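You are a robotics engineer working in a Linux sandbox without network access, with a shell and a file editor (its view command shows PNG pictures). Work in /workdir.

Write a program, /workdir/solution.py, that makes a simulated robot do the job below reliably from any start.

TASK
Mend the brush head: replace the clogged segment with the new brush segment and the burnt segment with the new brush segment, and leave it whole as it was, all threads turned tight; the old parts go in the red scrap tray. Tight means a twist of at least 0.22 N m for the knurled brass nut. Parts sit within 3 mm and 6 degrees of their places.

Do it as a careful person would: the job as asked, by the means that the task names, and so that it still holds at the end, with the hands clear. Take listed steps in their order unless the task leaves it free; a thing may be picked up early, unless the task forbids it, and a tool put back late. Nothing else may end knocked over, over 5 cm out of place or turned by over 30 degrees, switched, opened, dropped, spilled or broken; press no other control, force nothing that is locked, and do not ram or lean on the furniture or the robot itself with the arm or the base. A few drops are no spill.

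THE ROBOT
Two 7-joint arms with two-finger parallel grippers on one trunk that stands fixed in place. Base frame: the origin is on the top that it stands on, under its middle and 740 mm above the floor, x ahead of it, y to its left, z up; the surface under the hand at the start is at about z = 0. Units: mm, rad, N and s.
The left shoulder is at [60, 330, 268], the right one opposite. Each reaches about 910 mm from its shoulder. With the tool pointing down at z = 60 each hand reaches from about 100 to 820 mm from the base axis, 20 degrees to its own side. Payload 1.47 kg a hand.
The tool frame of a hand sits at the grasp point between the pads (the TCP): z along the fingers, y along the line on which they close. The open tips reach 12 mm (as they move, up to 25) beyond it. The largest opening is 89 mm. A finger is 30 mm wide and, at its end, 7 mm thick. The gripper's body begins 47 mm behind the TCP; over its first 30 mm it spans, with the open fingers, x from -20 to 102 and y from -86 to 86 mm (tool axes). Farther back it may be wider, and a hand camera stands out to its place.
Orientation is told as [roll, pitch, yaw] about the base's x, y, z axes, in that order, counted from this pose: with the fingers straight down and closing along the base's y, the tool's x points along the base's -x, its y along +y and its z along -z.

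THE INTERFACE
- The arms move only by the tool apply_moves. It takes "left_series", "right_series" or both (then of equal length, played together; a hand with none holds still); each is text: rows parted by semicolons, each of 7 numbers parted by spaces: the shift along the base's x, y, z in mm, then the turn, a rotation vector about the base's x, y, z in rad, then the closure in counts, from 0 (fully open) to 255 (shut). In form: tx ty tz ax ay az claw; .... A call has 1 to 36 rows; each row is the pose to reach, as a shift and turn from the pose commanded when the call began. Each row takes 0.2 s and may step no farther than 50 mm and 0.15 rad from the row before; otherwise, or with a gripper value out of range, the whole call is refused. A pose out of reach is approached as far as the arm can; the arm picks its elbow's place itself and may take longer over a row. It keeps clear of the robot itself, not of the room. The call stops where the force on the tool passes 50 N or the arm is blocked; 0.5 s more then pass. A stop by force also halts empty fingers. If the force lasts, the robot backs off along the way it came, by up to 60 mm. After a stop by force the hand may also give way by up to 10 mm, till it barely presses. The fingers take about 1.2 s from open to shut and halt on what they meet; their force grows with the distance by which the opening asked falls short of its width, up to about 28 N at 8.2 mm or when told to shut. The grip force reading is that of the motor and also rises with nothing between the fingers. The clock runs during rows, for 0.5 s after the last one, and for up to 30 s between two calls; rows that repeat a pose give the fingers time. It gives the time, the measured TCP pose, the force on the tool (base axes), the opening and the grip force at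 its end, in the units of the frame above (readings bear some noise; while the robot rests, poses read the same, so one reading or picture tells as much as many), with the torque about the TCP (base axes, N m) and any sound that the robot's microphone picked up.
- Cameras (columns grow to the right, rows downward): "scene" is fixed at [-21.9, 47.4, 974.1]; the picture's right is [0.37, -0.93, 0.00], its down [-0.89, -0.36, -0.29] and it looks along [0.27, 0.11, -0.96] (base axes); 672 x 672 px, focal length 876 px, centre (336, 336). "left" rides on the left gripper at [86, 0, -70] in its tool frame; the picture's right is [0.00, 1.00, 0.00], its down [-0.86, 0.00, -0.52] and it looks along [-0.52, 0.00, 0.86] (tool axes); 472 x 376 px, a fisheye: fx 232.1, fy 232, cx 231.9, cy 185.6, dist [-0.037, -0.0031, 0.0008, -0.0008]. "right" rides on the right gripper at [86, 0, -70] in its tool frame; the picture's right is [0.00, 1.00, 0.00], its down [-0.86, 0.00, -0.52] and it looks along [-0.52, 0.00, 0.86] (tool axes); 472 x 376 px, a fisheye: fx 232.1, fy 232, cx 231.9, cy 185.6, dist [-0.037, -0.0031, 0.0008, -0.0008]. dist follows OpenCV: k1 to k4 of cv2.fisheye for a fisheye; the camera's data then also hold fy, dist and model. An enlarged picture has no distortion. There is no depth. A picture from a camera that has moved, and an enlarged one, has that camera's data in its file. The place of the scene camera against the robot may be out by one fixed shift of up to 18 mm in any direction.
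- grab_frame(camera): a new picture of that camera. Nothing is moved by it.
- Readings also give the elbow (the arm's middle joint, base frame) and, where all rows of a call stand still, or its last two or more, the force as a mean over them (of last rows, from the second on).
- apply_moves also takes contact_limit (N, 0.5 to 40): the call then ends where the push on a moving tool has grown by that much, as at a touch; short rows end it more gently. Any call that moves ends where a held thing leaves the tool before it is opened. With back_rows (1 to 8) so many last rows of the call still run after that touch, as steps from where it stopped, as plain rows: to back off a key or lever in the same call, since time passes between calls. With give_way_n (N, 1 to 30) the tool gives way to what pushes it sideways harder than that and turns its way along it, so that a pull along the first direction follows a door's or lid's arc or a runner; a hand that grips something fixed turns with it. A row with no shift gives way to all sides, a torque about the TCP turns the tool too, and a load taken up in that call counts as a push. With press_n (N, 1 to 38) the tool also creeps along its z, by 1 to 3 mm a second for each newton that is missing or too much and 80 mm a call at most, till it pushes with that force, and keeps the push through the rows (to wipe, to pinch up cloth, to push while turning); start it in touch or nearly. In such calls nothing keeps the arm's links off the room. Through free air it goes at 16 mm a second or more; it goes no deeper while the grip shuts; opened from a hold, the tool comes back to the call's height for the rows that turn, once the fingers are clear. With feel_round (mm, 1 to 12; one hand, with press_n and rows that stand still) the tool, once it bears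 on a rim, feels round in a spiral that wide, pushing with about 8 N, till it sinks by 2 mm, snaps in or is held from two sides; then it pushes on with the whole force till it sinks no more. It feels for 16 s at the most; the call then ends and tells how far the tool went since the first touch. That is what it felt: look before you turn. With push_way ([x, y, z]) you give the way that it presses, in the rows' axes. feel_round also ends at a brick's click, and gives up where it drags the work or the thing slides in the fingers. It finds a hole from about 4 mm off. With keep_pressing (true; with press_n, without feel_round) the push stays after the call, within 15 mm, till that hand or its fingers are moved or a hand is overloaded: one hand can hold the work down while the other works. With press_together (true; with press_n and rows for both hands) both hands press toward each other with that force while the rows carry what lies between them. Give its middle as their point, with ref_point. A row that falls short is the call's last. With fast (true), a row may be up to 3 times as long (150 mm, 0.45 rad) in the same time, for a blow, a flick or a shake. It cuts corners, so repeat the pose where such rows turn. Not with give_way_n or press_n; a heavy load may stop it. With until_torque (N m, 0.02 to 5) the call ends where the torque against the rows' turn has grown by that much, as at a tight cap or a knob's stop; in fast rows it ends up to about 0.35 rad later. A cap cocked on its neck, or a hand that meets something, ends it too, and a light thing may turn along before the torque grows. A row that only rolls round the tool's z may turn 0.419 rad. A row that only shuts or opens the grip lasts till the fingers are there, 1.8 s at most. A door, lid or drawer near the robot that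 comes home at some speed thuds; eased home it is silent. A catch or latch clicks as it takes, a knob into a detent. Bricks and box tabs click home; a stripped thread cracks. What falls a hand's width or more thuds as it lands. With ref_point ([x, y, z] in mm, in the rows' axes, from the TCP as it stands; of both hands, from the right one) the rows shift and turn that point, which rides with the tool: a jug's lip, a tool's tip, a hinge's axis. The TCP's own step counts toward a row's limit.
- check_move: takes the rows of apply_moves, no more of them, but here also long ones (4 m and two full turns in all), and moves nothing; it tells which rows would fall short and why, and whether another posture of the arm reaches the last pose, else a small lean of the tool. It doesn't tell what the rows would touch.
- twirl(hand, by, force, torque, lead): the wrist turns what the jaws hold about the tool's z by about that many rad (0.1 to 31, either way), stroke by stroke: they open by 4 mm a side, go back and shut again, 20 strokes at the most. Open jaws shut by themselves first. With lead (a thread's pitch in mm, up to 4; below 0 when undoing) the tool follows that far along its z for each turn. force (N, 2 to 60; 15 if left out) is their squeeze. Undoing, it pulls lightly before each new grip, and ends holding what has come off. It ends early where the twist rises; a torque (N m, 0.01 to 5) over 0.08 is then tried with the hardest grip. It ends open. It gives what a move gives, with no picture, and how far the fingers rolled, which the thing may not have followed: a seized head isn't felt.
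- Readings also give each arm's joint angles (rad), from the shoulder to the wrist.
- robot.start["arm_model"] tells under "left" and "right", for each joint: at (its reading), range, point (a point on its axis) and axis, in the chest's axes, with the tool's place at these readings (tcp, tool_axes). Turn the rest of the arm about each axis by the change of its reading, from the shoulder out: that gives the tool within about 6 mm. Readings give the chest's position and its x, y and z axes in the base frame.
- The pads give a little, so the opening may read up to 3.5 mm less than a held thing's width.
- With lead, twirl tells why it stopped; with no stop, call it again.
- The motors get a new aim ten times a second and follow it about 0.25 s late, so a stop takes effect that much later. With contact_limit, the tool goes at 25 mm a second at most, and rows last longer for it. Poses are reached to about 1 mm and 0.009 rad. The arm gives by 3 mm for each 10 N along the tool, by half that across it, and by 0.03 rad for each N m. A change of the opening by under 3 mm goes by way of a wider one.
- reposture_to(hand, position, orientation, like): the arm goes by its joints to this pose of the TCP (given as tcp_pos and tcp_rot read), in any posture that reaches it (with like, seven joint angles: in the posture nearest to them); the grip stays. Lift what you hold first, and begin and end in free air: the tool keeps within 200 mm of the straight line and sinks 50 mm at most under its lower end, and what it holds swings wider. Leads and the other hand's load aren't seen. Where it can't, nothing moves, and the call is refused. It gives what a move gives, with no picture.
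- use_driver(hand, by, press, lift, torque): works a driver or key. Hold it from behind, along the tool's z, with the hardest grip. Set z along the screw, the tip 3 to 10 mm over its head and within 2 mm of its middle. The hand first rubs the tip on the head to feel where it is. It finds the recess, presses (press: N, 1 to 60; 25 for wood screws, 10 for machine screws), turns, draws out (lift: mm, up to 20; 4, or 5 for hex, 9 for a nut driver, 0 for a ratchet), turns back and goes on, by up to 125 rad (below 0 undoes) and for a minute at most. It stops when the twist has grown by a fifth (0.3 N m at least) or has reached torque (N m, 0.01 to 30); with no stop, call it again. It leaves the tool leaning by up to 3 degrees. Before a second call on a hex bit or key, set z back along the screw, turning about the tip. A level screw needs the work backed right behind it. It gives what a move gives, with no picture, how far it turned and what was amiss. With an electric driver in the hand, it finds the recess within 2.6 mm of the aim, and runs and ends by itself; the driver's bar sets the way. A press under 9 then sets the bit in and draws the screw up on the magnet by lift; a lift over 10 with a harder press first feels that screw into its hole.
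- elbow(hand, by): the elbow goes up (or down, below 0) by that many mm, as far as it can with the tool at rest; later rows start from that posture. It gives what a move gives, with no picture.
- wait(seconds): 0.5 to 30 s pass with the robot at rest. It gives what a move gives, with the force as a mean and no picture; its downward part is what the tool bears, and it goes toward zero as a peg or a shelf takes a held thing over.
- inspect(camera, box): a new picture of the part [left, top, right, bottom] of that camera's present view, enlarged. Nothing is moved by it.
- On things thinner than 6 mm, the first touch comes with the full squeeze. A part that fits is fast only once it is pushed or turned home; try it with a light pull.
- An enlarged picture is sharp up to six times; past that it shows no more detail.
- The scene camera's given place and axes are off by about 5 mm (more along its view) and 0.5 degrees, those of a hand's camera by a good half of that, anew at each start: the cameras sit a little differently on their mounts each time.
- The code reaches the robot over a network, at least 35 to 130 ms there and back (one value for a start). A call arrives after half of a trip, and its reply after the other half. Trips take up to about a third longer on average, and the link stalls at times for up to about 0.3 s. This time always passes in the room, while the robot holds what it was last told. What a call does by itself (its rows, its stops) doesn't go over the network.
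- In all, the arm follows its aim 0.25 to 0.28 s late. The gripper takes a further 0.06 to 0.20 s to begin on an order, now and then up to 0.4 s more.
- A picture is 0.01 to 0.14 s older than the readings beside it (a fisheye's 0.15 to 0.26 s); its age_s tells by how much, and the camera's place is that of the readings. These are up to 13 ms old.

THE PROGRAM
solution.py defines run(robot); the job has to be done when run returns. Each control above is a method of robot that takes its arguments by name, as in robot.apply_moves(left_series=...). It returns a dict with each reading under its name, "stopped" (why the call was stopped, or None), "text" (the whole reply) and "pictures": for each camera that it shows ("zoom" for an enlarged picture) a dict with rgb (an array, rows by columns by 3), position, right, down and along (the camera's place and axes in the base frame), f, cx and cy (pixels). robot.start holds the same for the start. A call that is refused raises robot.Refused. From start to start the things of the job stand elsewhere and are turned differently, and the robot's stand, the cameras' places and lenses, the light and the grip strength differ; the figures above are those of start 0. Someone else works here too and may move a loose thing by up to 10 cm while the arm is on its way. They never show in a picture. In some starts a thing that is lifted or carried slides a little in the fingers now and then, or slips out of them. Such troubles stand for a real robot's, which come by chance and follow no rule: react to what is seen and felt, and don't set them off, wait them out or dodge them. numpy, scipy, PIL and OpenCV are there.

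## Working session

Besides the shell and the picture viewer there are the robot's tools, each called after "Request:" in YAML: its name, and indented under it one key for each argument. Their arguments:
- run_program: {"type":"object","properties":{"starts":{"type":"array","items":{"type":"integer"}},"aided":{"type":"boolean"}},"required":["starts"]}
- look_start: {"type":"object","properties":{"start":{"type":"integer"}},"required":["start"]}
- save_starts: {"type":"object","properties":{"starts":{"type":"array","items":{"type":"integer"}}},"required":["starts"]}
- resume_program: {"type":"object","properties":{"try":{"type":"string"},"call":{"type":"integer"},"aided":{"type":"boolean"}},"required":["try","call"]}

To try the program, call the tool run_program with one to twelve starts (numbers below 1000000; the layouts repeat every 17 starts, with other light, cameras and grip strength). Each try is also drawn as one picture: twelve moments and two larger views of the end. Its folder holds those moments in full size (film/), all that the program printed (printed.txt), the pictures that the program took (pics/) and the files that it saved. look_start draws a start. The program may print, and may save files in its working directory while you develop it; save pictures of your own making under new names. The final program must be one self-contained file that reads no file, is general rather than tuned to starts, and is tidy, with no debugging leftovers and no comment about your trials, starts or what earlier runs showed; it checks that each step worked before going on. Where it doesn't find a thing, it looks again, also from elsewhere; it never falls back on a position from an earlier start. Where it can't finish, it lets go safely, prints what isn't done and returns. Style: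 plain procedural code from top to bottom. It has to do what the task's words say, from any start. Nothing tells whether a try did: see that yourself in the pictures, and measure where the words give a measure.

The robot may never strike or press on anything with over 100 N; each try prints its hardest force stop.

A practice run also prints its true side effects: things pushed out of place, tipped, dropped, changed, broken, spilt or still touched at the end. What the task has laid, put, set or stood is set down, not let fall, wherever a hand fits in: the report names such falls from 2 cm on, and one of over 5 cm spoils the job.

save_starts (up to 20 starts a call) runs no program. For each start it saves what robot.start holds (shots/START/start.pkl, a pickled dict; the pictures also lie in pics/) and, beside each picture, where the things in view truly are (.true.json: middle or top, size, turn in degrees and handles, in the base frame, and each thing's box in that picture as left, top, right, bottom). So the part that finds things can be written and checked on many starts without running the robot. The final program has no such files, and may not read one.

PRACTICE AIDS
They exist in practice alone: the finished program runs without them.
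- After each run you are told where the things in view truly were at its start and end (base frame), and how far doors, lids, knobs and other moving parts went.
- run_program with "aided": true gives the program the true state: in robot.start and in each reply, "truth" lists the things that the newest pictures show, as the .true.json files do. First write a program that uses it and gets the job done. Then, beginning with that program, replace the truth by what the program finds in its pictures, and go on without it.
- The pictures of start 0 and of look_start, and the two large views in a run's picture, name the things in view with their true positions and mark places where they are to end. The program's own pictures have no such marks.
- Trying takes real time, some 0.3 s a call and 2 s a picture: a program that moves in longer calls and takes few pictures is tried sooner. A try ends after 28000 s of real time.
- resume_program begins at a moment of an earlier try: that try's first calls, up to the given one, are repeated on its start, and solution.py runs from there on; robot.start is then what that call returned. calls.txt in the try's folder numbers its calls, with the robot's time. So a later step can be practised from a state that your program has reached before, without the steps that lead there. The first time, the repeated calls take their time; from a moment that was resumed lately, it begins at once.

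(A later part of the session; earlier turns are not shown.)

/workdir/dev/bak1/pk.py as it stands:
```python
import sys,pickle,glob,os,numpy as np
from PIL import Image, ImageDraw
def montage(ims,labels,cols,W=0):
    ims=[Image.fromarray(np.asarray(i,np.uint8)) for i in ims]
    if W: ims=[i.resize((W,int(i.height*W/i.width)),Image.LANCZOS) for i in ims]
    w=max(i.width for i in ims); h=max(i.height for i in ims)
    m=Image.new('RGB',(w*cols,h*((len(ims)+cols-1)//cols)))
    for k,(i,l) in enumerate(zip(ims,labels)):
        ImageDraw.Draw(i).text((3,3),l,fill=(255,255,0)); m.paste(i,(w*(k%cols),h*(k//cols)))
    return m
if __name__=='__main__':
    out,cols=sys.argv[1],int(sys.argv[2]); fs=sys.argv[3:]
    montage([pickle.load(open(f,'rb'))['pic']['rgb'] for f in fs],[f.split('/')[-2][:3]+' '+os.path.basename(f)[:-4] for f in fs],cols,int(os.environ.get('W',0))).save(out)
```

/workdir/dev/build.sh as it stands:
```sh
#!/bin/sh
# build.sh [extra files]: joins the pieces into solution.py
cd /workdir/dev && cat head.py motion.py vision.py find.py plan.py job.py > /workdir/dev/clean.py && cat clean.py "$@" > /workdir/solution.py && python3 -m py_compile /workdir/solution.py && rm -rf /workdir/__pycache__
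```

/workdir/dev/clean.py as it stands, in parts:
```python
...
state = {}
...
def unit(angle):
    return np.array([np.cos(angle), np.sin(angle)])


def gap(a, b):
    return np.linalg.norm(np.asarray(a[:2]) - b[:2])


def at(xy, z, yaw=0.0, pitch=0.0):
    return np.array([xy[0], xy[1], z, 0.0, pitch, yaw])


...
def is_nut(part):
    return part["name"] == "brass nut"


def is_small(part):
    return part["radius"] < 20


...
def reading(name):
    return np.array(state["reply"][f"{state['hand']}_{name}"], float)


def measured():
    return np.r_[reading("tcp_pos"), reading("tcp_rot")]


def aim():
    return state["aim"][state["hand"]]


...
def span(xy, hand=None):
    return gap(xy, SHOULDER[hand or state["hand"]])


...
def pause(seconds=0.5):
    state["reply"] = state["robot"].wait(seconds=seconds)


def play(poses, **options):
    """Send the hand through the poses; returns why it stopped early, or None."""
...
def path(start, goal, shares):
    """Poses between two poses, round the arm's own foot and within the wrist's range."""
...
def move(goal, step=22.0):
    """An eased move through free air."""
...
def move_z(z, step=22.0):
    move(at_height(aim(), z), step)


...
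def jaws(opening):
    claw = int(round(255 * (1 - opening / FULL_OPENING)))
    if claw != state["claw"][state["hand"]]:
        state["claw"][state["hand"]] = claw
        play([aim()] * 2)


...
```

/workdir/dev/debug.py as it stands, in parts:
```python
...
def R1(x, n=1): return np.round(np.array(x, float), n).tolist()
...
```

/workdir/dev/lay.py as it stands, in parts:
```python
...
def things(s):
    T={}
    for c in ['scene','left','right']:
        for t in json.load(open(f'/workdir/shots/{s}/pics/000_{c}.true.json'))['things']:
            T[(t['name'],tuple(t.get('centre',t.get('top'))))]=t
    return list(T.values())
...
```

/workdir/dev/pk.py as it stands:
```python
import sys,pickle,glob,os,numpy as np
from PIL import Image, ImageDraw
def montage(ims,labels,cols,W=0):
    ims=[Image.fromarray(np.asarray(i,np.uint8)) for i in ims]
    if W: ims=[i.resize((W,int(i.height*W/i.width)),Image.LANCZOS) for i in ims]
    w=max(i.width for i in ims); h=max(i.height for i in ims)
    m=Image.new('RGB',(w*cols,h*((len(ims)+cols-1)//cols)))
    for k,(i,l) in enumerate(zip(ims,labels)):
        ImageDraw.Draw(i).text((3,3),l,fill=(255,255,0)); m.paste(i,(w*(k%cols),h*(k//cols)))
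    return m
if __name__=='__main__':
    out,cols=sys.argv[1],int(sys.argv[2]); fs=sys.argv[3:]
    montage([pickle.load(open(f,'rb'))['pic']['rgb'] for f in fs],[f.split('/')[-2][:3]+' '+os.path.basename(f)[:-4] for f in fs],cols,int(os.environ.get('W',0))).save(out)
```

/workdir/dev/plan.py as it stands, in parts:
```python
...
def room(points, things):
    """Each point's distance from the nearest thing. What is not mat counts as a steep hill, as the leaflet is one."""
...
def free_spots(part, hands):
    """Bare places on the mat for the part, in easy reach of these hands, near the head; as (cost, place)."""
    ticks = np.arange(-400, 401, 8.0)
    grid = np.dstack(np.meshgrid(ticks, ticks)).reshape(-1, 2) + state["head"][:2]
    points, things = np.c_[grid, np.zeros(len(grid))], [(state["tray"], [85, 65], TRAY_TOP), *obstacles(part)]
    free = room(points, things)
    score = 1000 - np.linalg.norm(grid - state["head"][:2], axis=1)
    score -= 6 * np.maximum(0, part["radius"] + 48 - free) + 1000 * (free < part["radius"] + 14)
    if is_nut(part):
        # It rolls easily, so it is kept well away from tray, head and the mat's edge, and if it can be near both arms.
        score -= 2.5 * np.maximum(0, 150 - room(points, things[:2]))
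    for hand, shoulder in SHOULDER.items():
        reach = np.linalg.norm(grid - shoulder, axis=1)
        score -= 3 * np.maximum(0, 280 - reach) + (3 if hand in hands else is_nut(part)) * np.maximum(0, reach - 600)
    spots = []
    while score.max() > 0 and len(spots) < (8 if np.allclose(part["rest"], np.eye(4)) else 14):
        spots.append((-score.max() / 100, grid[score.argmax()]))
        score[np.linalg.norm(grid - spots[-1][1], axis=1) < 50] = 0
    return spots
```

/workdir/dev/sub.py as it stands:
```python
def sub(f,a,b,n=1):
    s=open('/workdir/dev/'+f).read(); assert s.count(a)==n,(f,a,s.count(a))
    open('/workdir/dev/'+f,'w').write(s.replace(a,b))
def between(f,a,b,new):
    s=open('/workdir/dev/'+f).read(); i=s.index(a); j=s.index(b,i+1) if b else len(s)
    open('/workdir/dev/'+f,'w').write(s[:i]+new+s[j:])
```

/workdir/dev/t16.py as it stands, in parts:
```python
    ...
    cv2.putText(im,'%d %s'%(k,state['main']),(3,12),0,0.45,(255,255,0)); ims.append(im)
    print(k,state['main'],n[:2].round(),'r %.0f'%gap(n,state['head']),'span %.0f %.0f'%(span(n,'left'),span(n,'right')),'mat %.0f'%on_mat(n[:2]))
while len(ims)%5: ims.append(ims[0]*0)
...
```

View /workdir/pics/a.png

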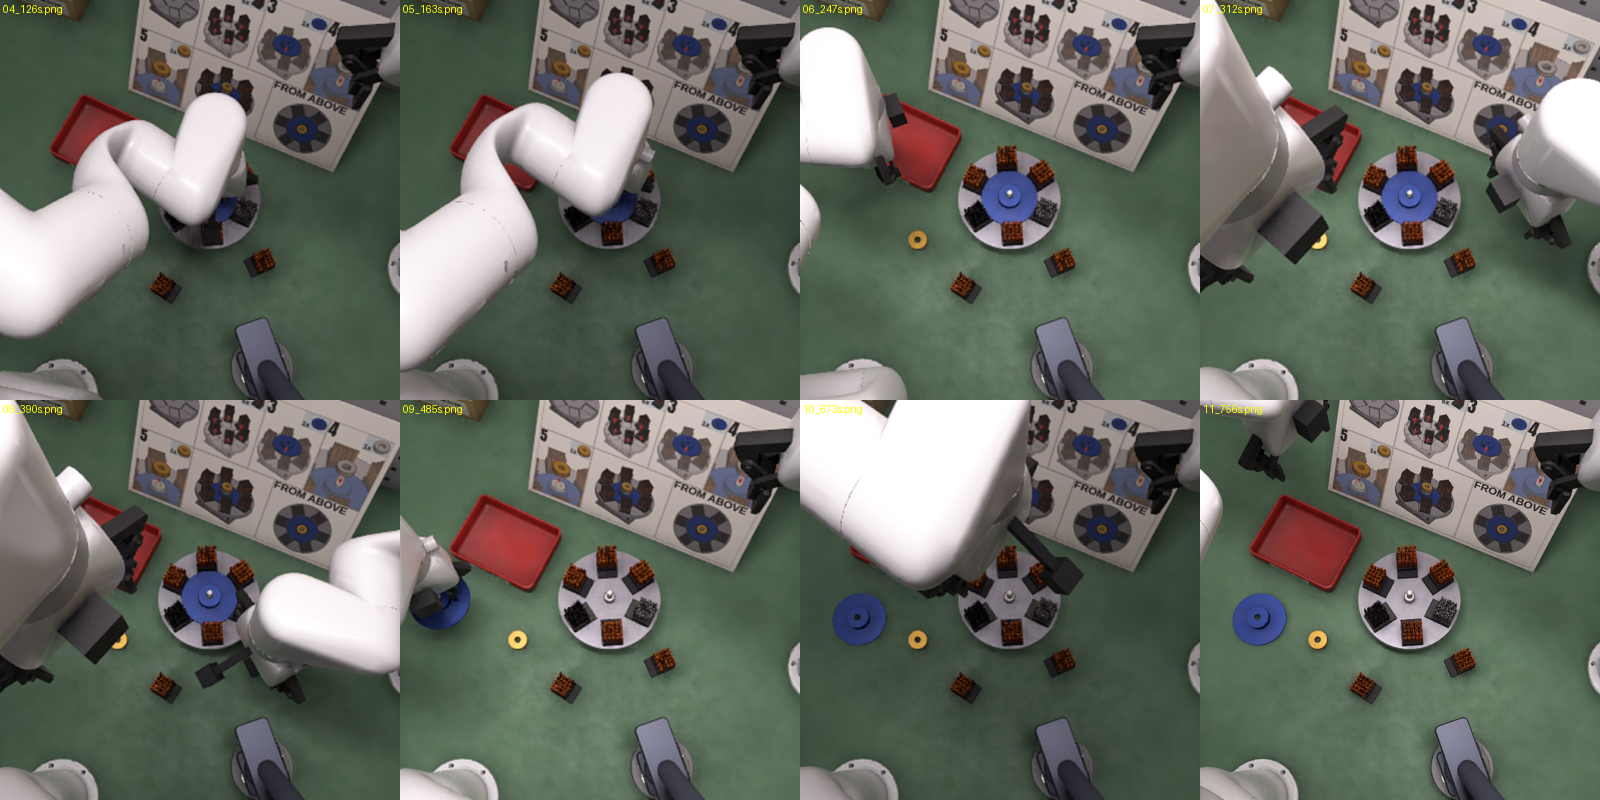

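View /workdir/pics/b.png

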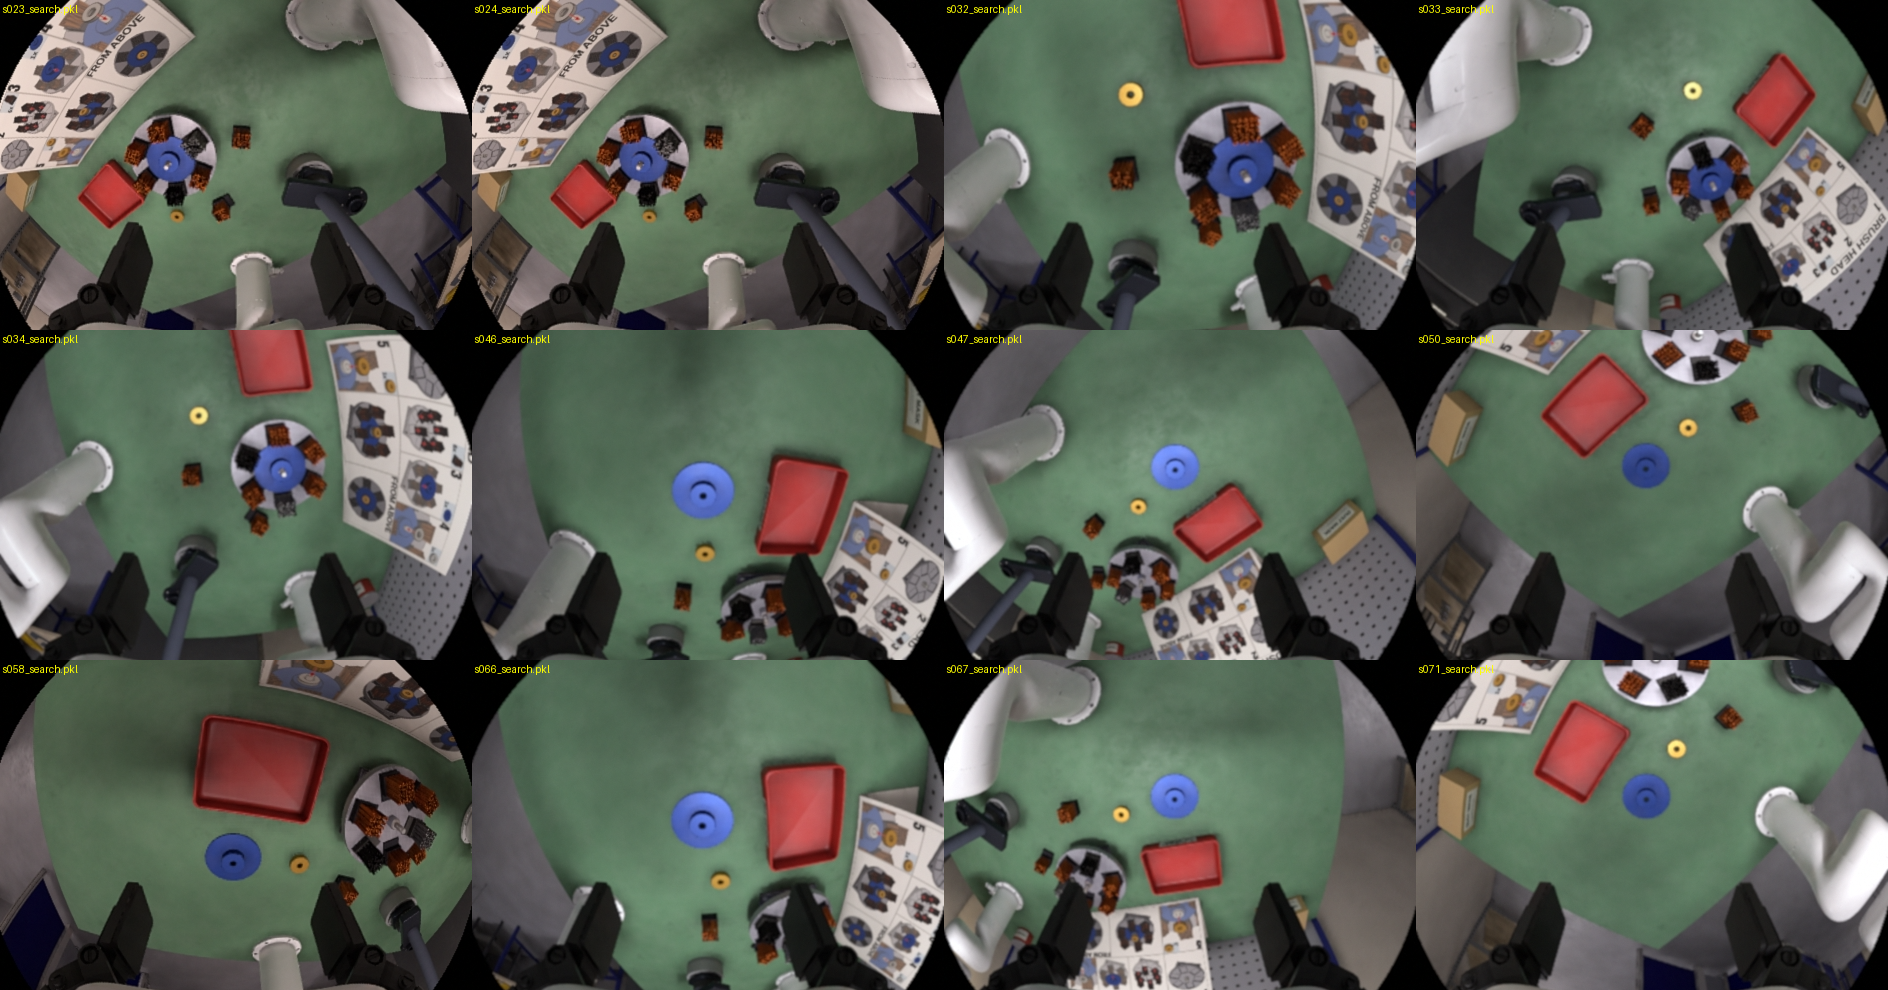

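```bash
cd /workdir; R=runs/063_start127; W=400 python3 dev/pk.py pics/a.png 4 $R/s014* $R/s015* $R/s016* $R/s017* $R/s018* $R/s019* $R/s025* $R/s026* $R/s027* $R/s028* $R/s029* $R/s030*; awk '$2>=160 && $2<=172' $R/calls.txt; grep -i "side effects" -r runs/056_start7003/*.txt | head -2
```

```text
75 160.8 s apply_moves
76 163.2 s apply_moves
77 163.3 s check_move
78 167.2 s apply_moves
79 168.7 s wait
80 170.4 s apply_moves
81 170.5 s check_move
```

View /workdir/pics/a.png

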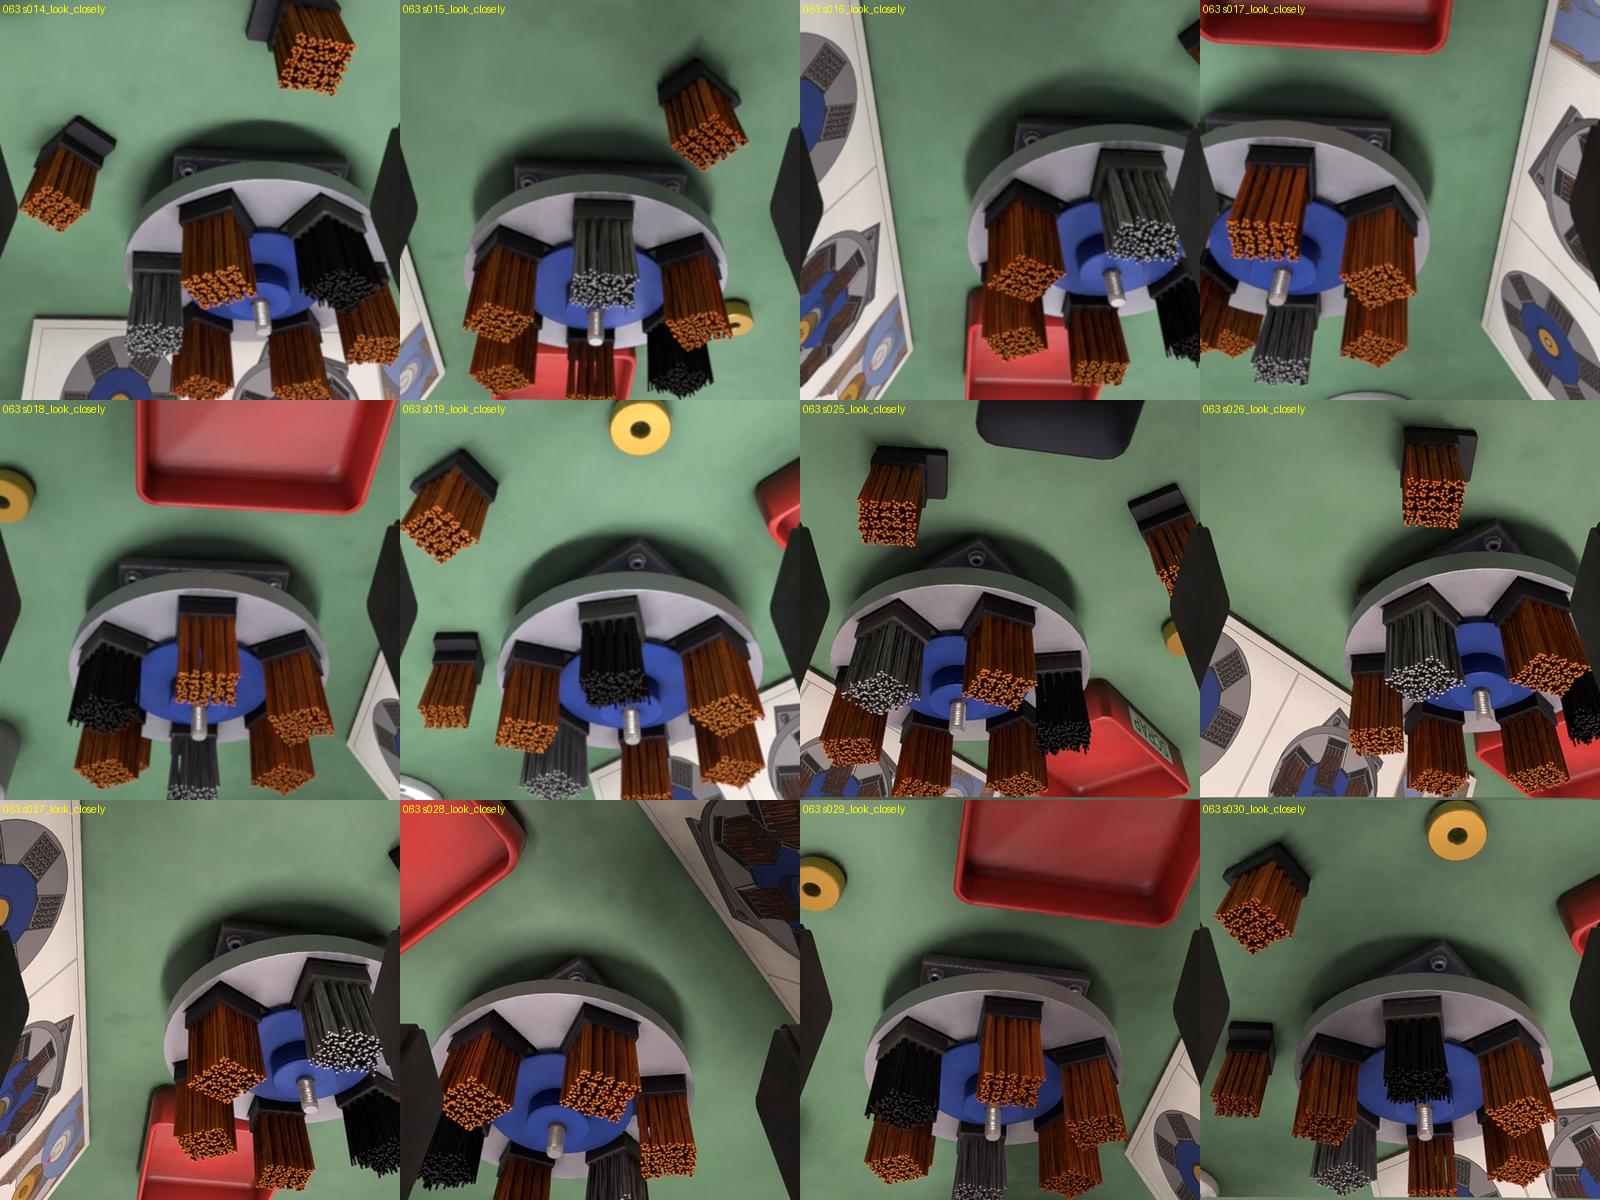

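```bash
cd /workdir/dev; cat > expc.py <<'EOF'

def mend(to_do):
    rb = state['robot']
    def look(tag, cams=('scene', 'left', 'right')):
        for c in cams:
            r = rb.grab_frame(camera=c)
            print(tag, c, [(t['name'], t.get('centre')) for t in r['truth'] if 'washer' in t['name']])
    print([(t['name'], t.get('centre')) for t in rb.start['truth'] if 'washer' in t['name']], rb.start['text'][:0])
    state['hand'] = 'left'
    for k in range(3):
        look(k); pause(0.5); print([l for l in state['reply']['text'].split('\n') if 'heard' in l])
    move_z(400)
    move(at((60, 100), 400, 0.0)); look('a', ('left', 'scene'))
    move(at((-60, 90), 400, 0.0)); look('b', ('left',))
def stand_back(): pass
EOF
./build.sh debug.py expc.py
```

```text
(no output)
```

Request:
resume_program:
  try: "063_start127"
  call: 78
  aided: true

```text
start 127: the program ran to its end; ended at 181 s after 18 calls; force stops 0; side effects: none; picture: runs/064_start127/film.png
truly, at the start (base frame, mm): brush segment middle [175.0, 109.0, 26.0], turned 39.0 degrees; brush segment middle [309.0, -68.0, 72.0], turned -75.0 degrees; brush segment middle [351.0, -26.0, 72.0], turned -15.0 degrees; brush segment middle [336.0, 32.0, 72.0], turned 45.0 degrees; brush segment middle [164.0, -59.0, 26.0], turned -85.0 degrees; brush segment middle [236.0, 5.0, 72.0], turned 165.0 degrees; clamp disc middle [293.0, -11.0, 63.0], turned -135.0 degrees; knurled brass nut middle [293.0, -11.0, 88.0], turned -135.0 degrees; clogged segment middle [251.0, -53.0, 72.0], turned -135.0 degrees; burnt segment middle [278.0, 47.0, 72.0], turned 105.0 degrees; red scrap tray top [463.0, 131.0, 4.0], turned -135.0 degrees; leaflet middle [492.0, -158.0, 133.0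], turned -132.0 degrees; scrap tray middle [463.0, 131.0, 18.0], turned -135.0 degrees
truly, at the end (base frame, mm): brush segment middle [175.0, 109.0, 26.0], turned 39.0 degrees; brush segment middle [309.0, -68.0, 72.0], turned -75.0 degrees; brush segment middle [351.0, -26.0, 72.0], turned -15.0 degrees; brush segment middle [336.0, 32.0, 72.0], turned 45.0 degrees; brush segment middle [164.0, -59.0, 26.0], turned -85.0 degrees; brush segment middle [236.0, 5.0, 72.0], turned 165.0 degrees; clamp disc middle [293.0, -11.0, 63.0], turned -135.0 degrees; knurled brass nut middle [284.0, 164.0, 8.0], turned -27.0 degrees; clogged segment middle [251.0, -53.0, 72.0], turned -135.0 degrees; burnt segment middle [278.0, 47.0, 72.0], turned 105.0 degrees; red scrap tray top [463.0, 131.0, 4.0], turned -135.0 degrees
[] 
0 scene []
0 left []
0 right []
[]
1 scene []
1 left []
1 right []
[]
2 scene []
2 left []
2 right []
[]
a left []
a scene []
b left []
sim time 181
```

```bash
cd /workdir; R=runs/064_start127; ls $R/*.pkl | xargs -n1 basename | tr '\n' ' '; W=560 python3 dev/pk.py pics/a.png 3 $R/s001* $R/s002* $R/s008* $R/s010* $R/s011* $R/s012*
```

```text
s001_look.pkl s002_look.pkl s003_look.pkl s004_look.pkl s005_look.pkl s006_look.pkl s007_look.pkl s008_look.pkl s009_look.pkl s010_look.pkl s011_look.pkl s012_look.pkl 
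```

View /workdir/pics/a.png

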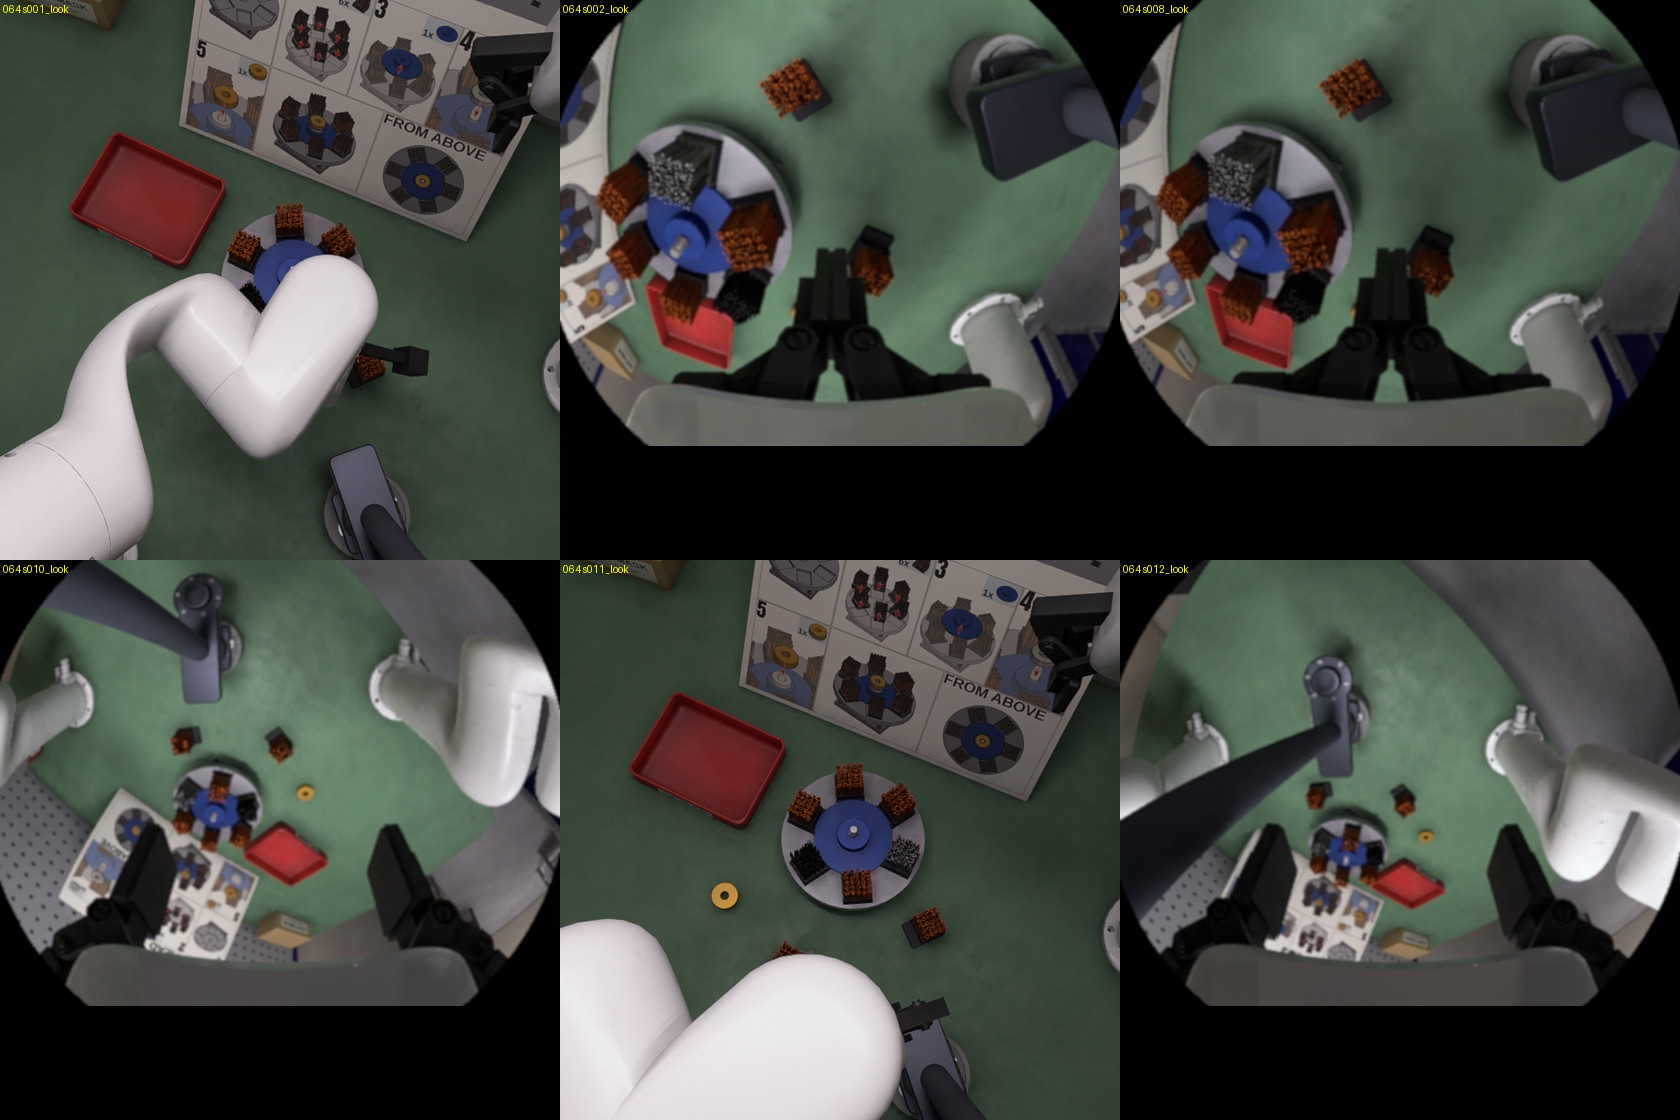

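```bash
cd /workdir/dev; cat > expc.py <<'EOF'

def mend(to_do):
    rb = state['robot']
    def look(tag, cams=('left',)):
        for c in cams:
            r = rb.grab_frame(camera=c)
            print(tag, c, [(t['name'], t.get('centre')) for t in r['truth'] if 'washer' in t['name']])
    state['hand'] = 'left'; head = np.array([293., -11]); state['head'] = at(head, 0)
    jaws(89)
    for a, r in ((1.35, 125), (3.15, 125)):
        p = at(head + r * unit(a), 170, a + np.pi, -0.55)
        try:
            move(p); move_z(62); look(a); move_z(170)
        except Trouble as e: print(e)
    try:
        p = at((640, 120), 200, -2.3, -0.3); move(at((450, 250), 250, -2.3)); move(p); look('leaflet')
    except Trouble as e: print(e)
def stand_back(): pass
EOF
./build.sh debug.py expc.py
```

```text
(no output)
```

Request:
resume_program:
  try: "063_start127"
  call: 78
  aided: true

```text
start 127: the program ran to its end; ended at 216 s after 13 calls; force stops 0; side effects: none; picture: runs/065_start127/film.png
truly, at the start (base frame, mm): brush segment middle [175.0, 109.0, 26.0], turned 39.0 degrees; brush segment middle [309.0, -68.0, 72.0], turned -75.0 degrees; brush segment middle [351.0, -26.0, 72.0], turned -15.0 degrees; brush segment middle [336.0, 32.0, 72.0], turned 45.0 degrees; brush segment middle [164.0, -59.0, 26.0], turned -85.0 degrees; brush segment middle [236.0, 5.0, 72.0], turned 165.0 degrees; clamp disc middle [293.0, -11.0, 63.0], turned -135.0 degrees; knurled brass nut middle [293.0, -11.0, 88.0], turned -135.0 degrees; clogged segment middle [251.0, -53.0, 72.0], turned -135.0 degrees; burnt segment middle [278.0, 47.0, 72.0], turned 105.0 degrees; red scrap tray top [463.0, 131.0, 4.0], turned -135.0 degrees; leaflet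 middle [492.0, -158.0, 133.0], turned -132.0 degrees; scrap tray middle [463.0, 131.0, 18.0], turned -135.0 degrees
truly, at the end (base frame, mm): brush segment middle [175.0, 109.0, 26.0], turned 39.0 degrees; brush segment middle [309.0, -68.0, 72.0], turned -75.0 degrees; brush segment middle [351.0, -26.0, 72.0], turned -15.0 degrees; brush segment middle [336.0, 32.0, 72.0], turned 45.0 degrees; brush segment middle [164.0, -59.0, 26.0], turned -85.0 degrees; brush segment middle [236.0, 5.0, 72.0], turned 165.0 degrees; clamp disc middle [293.0, -11.0, 63.0], turned -135.0 degrees; knurled brass nut middle [284.0, 164.0, 8.0], turned -27.0 degrees; clogged segment middle [251.0, -53.0, 72.0], turned -135.0 degrees; burnt segment middle [278.0, 47.0, 72.0], turned 105.0 degrees; red scrap tray top [463.0, 131.0, 4.0], turned -135.0 degrees; dust mask box middle [824.0, 138.0, 35.0], turned -129.0 degrees; scrap tray middle [463.0, 131.0, 18.0], turned -135.0 degrees; leaflet middle [492.0, -158.0, 133.0], turned -132.0 degrees
1.35 left []
the left hand cannot reach where it has to go
leaflet left []
sim time 216
```

```bash
cd /workdir; R=runs/065_start127; W=700 python3 dev/pk.py pics/a.png 2 $R/s00*
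```

```text
(no output)
```

View /workdir/pics/a.png

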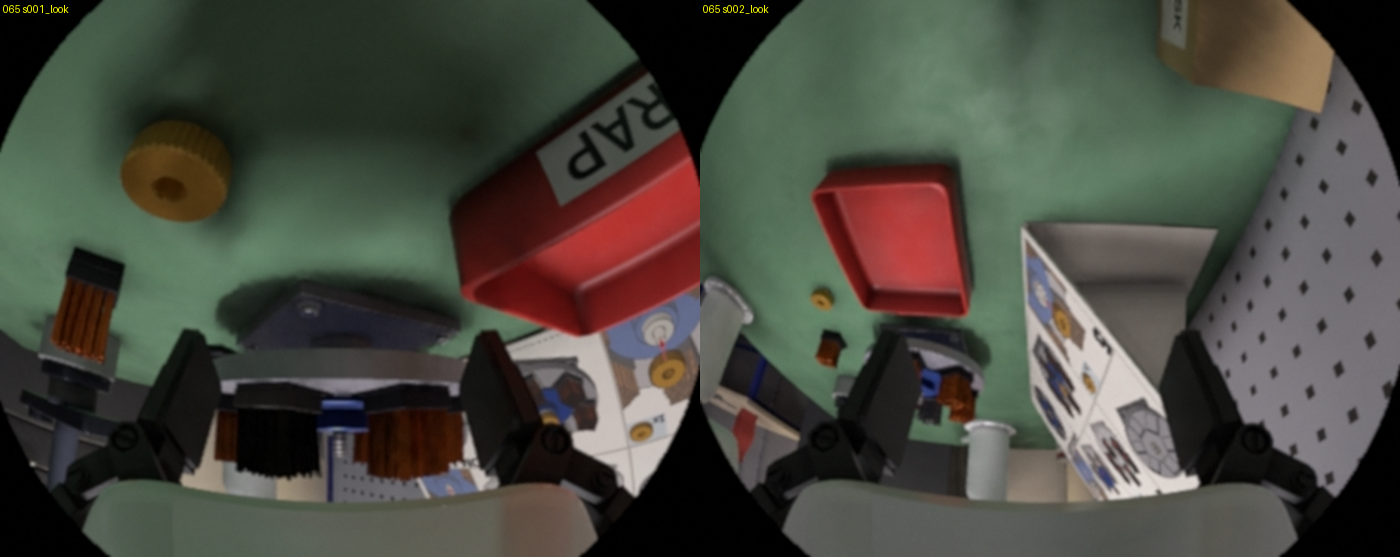

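```bash
cd /workdir/dev; grep -A6 FORCED ../runs/056_start7003/log.txt | cut -c1-200 | head -12; grep -h "heard" ../runs/063_start127/log.txt | cut -c1-220; grep -n "^7[5-8] " ../runs/063_start127/calls.txt; cat > expc.py <<'EOF'

def mend(to_do):
    rb = state['robot']
    state['hand'] = 'left'; state['claw']['left'] = 255
    def look(tag, cams=('left', 'scene')):
        for c in cams:
            r = rb.grab_frame(camera=c)
            print(tag, c, [(t['name'], t.get('centre')) for t in r['truth'] if 'washer' in t['name']])
    print(measured(), rb.start['time'])
    goal = at((140, 20), 162, aim()[5])
    s = np.minimum(np.arange(1, 19) / 17, 1)
    poses = path(aim(), goal, s ** 3 * (10 - 15 * s + 6 * s * s))
    for k in range(0, 18, 3):
        r = play(poses[k:k + 3]); print(state['reply']['time'], R1(measured()), reading('opening'), r, [l for l in state['reply']['text'].split('\n') if 'heard' in l]); look(k)
def stand_back(): pass
EOF
./build.sh debug.py expc.py
```

```text
  140  FORCED DROP brass nut [416.0 251.3 162.0 | -0.00 -0.00 4.80] r 121.59
  140  REPLY apply_moves {} stopped= None | heard: thud
  142  ! go_to_best Dropped dev drop
  142 ! lay_aside Dropped dev drop
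  142 > go_after brass nut
  142  REPLY wait {'seconds': 1.0} stopped= None | heard: thud, thud
  143  REPLY apply_moves {} stopped= None | heard: thud, thud
  163  REPLY apply_moves {} stopped= stopped in row 17 (left hand): the held thing left the tool; the commanded pose is now the measured one | heard: thud
75:75 160.8 s apply_moves
76:76 163.2 s apply_moves
77:77 163.3 s check_move
78:78 167.2 s apply_moves
```

Request:
resume_program:
  try: "063_start127"
  call: 77
  aided: true

```text
start 127: the program ran to its end; ended at 171 s after 18 calls; force stops 0; side effects: none; picture: runs/066_start127/film.png
truly, at the start (base frame, mm): brush segment middle [175.0, 109.0, 26.0], turned 39.0 degrees; brush segment middle [309.0, -68.0, 72.0], turned -75.0 degrees; brush segment middle [351.0, -26.0, 72.0], turned -15.0 degrees; brush segment middle [336.0, 32.0, 72.0], turned 45.0 degrees; brush segment middle [164.0, -59.0, 26.0], turned -85.0 degrees; brush segment middle [236.0, 5.0, 72.0], turned 165.0 degrees; clamp disc middle [293.0, -11.0, 63.0], turned -135.0 degrees; knurled brass nut middle [293.0, -11.0, 88.0], turned -135.0 degrees; clogged segment middle [251.0, -53.0, 72.0], turned -135.0 degrees; burnt segment middle [278.0, 47.0, 72.0], turned 105.0 degrees; red scrap tray top [463.0, 131.0, 4.0], turned -135.0 degrees; leaflet middle [492.0, -158.0, 133.0], turned -132.0 degrees; scrap tray middle [463.0, 131.0, 18.0], turned -135.0 degrees
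truly, at the end (base frame, mm): brush segment middle [175.0, 109.0, 26.0], turned 39.0 degrees; brush segment middle [309.0, -68.0, 72.0], turned -75.0 degrees; brush segment middle [351.0, -26.0, 72.0], turned -15.0 degrees; brush segment middle [336.0, 32.0, 72.0], turned 45.0 degrees; brush segment middle [164.0, -59.0, 26.0], turned -85.0 degrees; brush segment middle [236.0, 5.0, 72.0], turned 165.0 degrees; clamp disc middle [293.0, -11.0, 63.0], turned -135.0 degrees; steel washer middle [123.0, 47.0, 4.0], turned -7.0 degrees; knurled brass nut middle [284.0, 164.0, 8.0], turned -27.0 degrees; clogged segment middle [251.0, -53.0, 72.0], turned -135.0 degrees; burnt segment middle [278.0, 47.0, 72.0], turned 105.0 degrees; red scrap tray top [463.0, 131.0, 4.0], turned -135.0 degrees; scrap tray middle [463.0, 131.0, 18.0], turned -135.0 degrees; leaflet middle [492.0, -158.0, 133.0], turned -132.0 degrees
[ 2.914e+02 -1.210e+01  1.629e+02 -2.000e-03 -2.000e-03  2.356e+00] 163.3
164.4 [284.7, -9.3, 162.3, -0.0, -0.0, 2.4] 27.9 None []
0 left [('steel washer', [285.0, -10.0, 140.0])]
0 scene [('steel washer', [286.0, -10.0, 140.0])]
165.7 [255.2, -3.2, 161.6, -0.0, -0.0, 2.4] 27.9 None []
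3 left [('steel washer', [256.0, -4.0, 140.0])]
3 scene [('steel washer', [256.0, -4.0, 140.0])]
167.0 [207.0, 7.8, 162.1, -0.0, 0.0, 2.4] 18.0 None []
6 left [('steel washer', [186.0, 16.0, 35.0])]
6 scene [('steel washer', [195.0, 25.0, 50.0])]
167.9 [202.2, 7.9, 163.3, -0.0, -0.0, 2.4] 0.2 stopped in row 2 (left hand): the held thing left the tool; the commanded pose is now the measured one []
9 left [('steel washer', [123.0, 47.0, 4.0])]
9 scene [('steel washer', [123.0, 47.0, 4.0])]
169.2 [142.6, 20.5, 161.4, -0.0, -0.0, 2.4] 0.2 None []
12 left [('steel washer', [123.0, 47.0, 4.0])]
12 scene [('steel washer', [123.0, 47.0, 4.0])]
170.4 [140.5, 19.9, 161.3, -0.0, -0.0, 2.4] 0.2 None []
15 left [('steel washer', [123.0, 47.0, 4.0])]
15 scene [('steel washer', [123.0, 47.0, 4.0])]
sim time 170
```

```bash
cd /workdir/dev; python3 - <<'EOF'
from sub import *
sub('plan.py', '''    if is_nut(part):
        # It rolls easily, so it is kept well away from tray, head and the mat's edge, and if it can be near both arms.
        score -= 2.5 * np.maximum(0, 150 - room(points, things[:2]))
''', '''    if is_small(part):
        # It rolls easily, so it is kept well away from tray, head and the mat's edge, and if it can be near both arms.
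        score -= 2.5 * np.maximum(0, 150 - room(points, things[:2]))
''')
sub('plan.py', '(3 if hand in hands else is_nut(part))', '(3 if hand in hands else is_small(part))')
sub('t16.py', "print(k,state['main'],n[:2].round(),", "print(k,state['main'],n[:2].round(),[(q['pose'][:2].round().tolist(),round(gap(q['pose'],state['head'])),round(span(q['pose'],state['main']))) for q in state['clamp'][1:]],")
EOF
./build.sh debug.py drops.py; python3 t16.py
```

```text
0 right [225.  18.] [([169.0, 74.0], 200, 418), ([297.0, -70.0], 322, 352)] r 235 span 353 385 mat 180
1 left [227.  26.] [([331.0, -14.0], 178, 438), ([355.0, 298.0], 186, 296)] r 233 span 347 393 mat 184
2 left [236.   3.] [([212.0, 83.0], 229, 290), ([340.0, 339.0], 229, 280)] r 237 span 371 377 mat 192
3 right [233.  -7.] [([265.0, -79.0], 328, 325), ([377.0, -71.0], 339, 410)] r 258 span 379 367 mat 192
4 left [215. -41.] [([191.0, 55.0], 212, 305), ([375.0, 279.0], 186, 320)] r 229 span 403 328 mat 176
5 left [235.   2.] [([211.0, 82.0], 229, 290), ([411.0, 314.0], 186, 351)] r 237 span 371 376 mat 192
6 left [172.  28.] [([332.0, 260.0], 203, 280), ([420.0, 332.0], 278, 360)] r 195 span 322 375 mat 133
7 left [164.  67.] [([332.0, 267.0], 210, 280), ([428.0, 323.0], 272, 369)] r 200 span 283 411 mat 134
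8 left [285. 165.] [([133.0, 29.0], 165, 310), ([357.0, 253.0], 272, 307)] r 176 span 279 544 mat 230
9 right [ 341. -362.] [([421.0, -362.0], 239, 362), ([493.0, -274.0], 193, 436)] r 233 span 747 282 mat 180
10 left [260.  59.] [([316.0, 3.0], 175, 415), ([412.0, 315.0], 186, 352)] r 190 span 337 437 mat 142
11 left [242.  -5.] [([210.0, 83.0], 229, 289), ([338.0, 291.0], 187, 281)] r 235 span 382 372 mat 184
12 right [ 340. -363.] [([420.0, -363.0], 239, 362), ([492.0, -267.0], 187, 437)] r 233 span 747 282 mat 184
13 left [207.  -8.] [([191.0, 72.0], 209, 290), ([343.0, 328.0], 239, 283)] r 218 span 369 353 mat 164
14 right [225.  18.] [([169.0, 74.0], 200, 418), ([321.0, -46.0], 301, 386)] r 235 span 354 385 mat 184
15 right [241.  10.] [([249.0, -70.0], 320, 322), ([353.0, -14.0], 278, 431)] r 241 span 368 385 mat 190
16 left [235.   3.] [([211.0, 83.0], 229, 289), ([411.0, 315.0], 186, 351)] r 237 span 371 376 mat 192
```

View /workdir/pics/a.png

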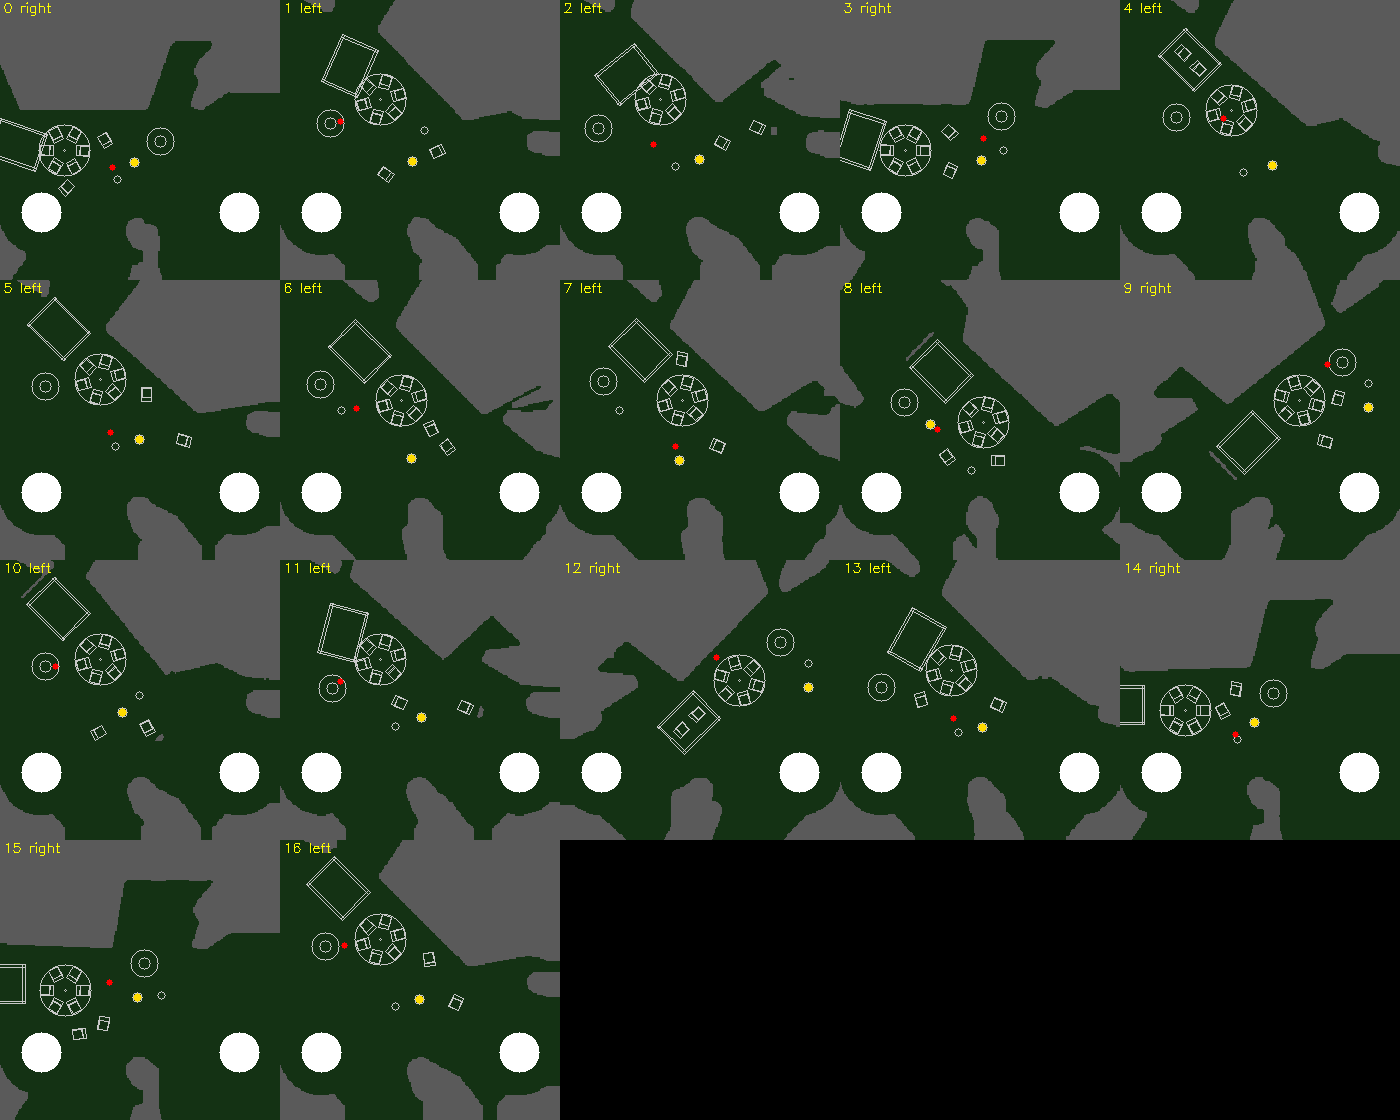

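```bash
cd /workdir/dev; cp bak6/plan.py plan.py; ./build.sh debug.py drops.py; cmp ../solution.py ../runs/063_start122/solution.py && echo same
```

```text
same
```

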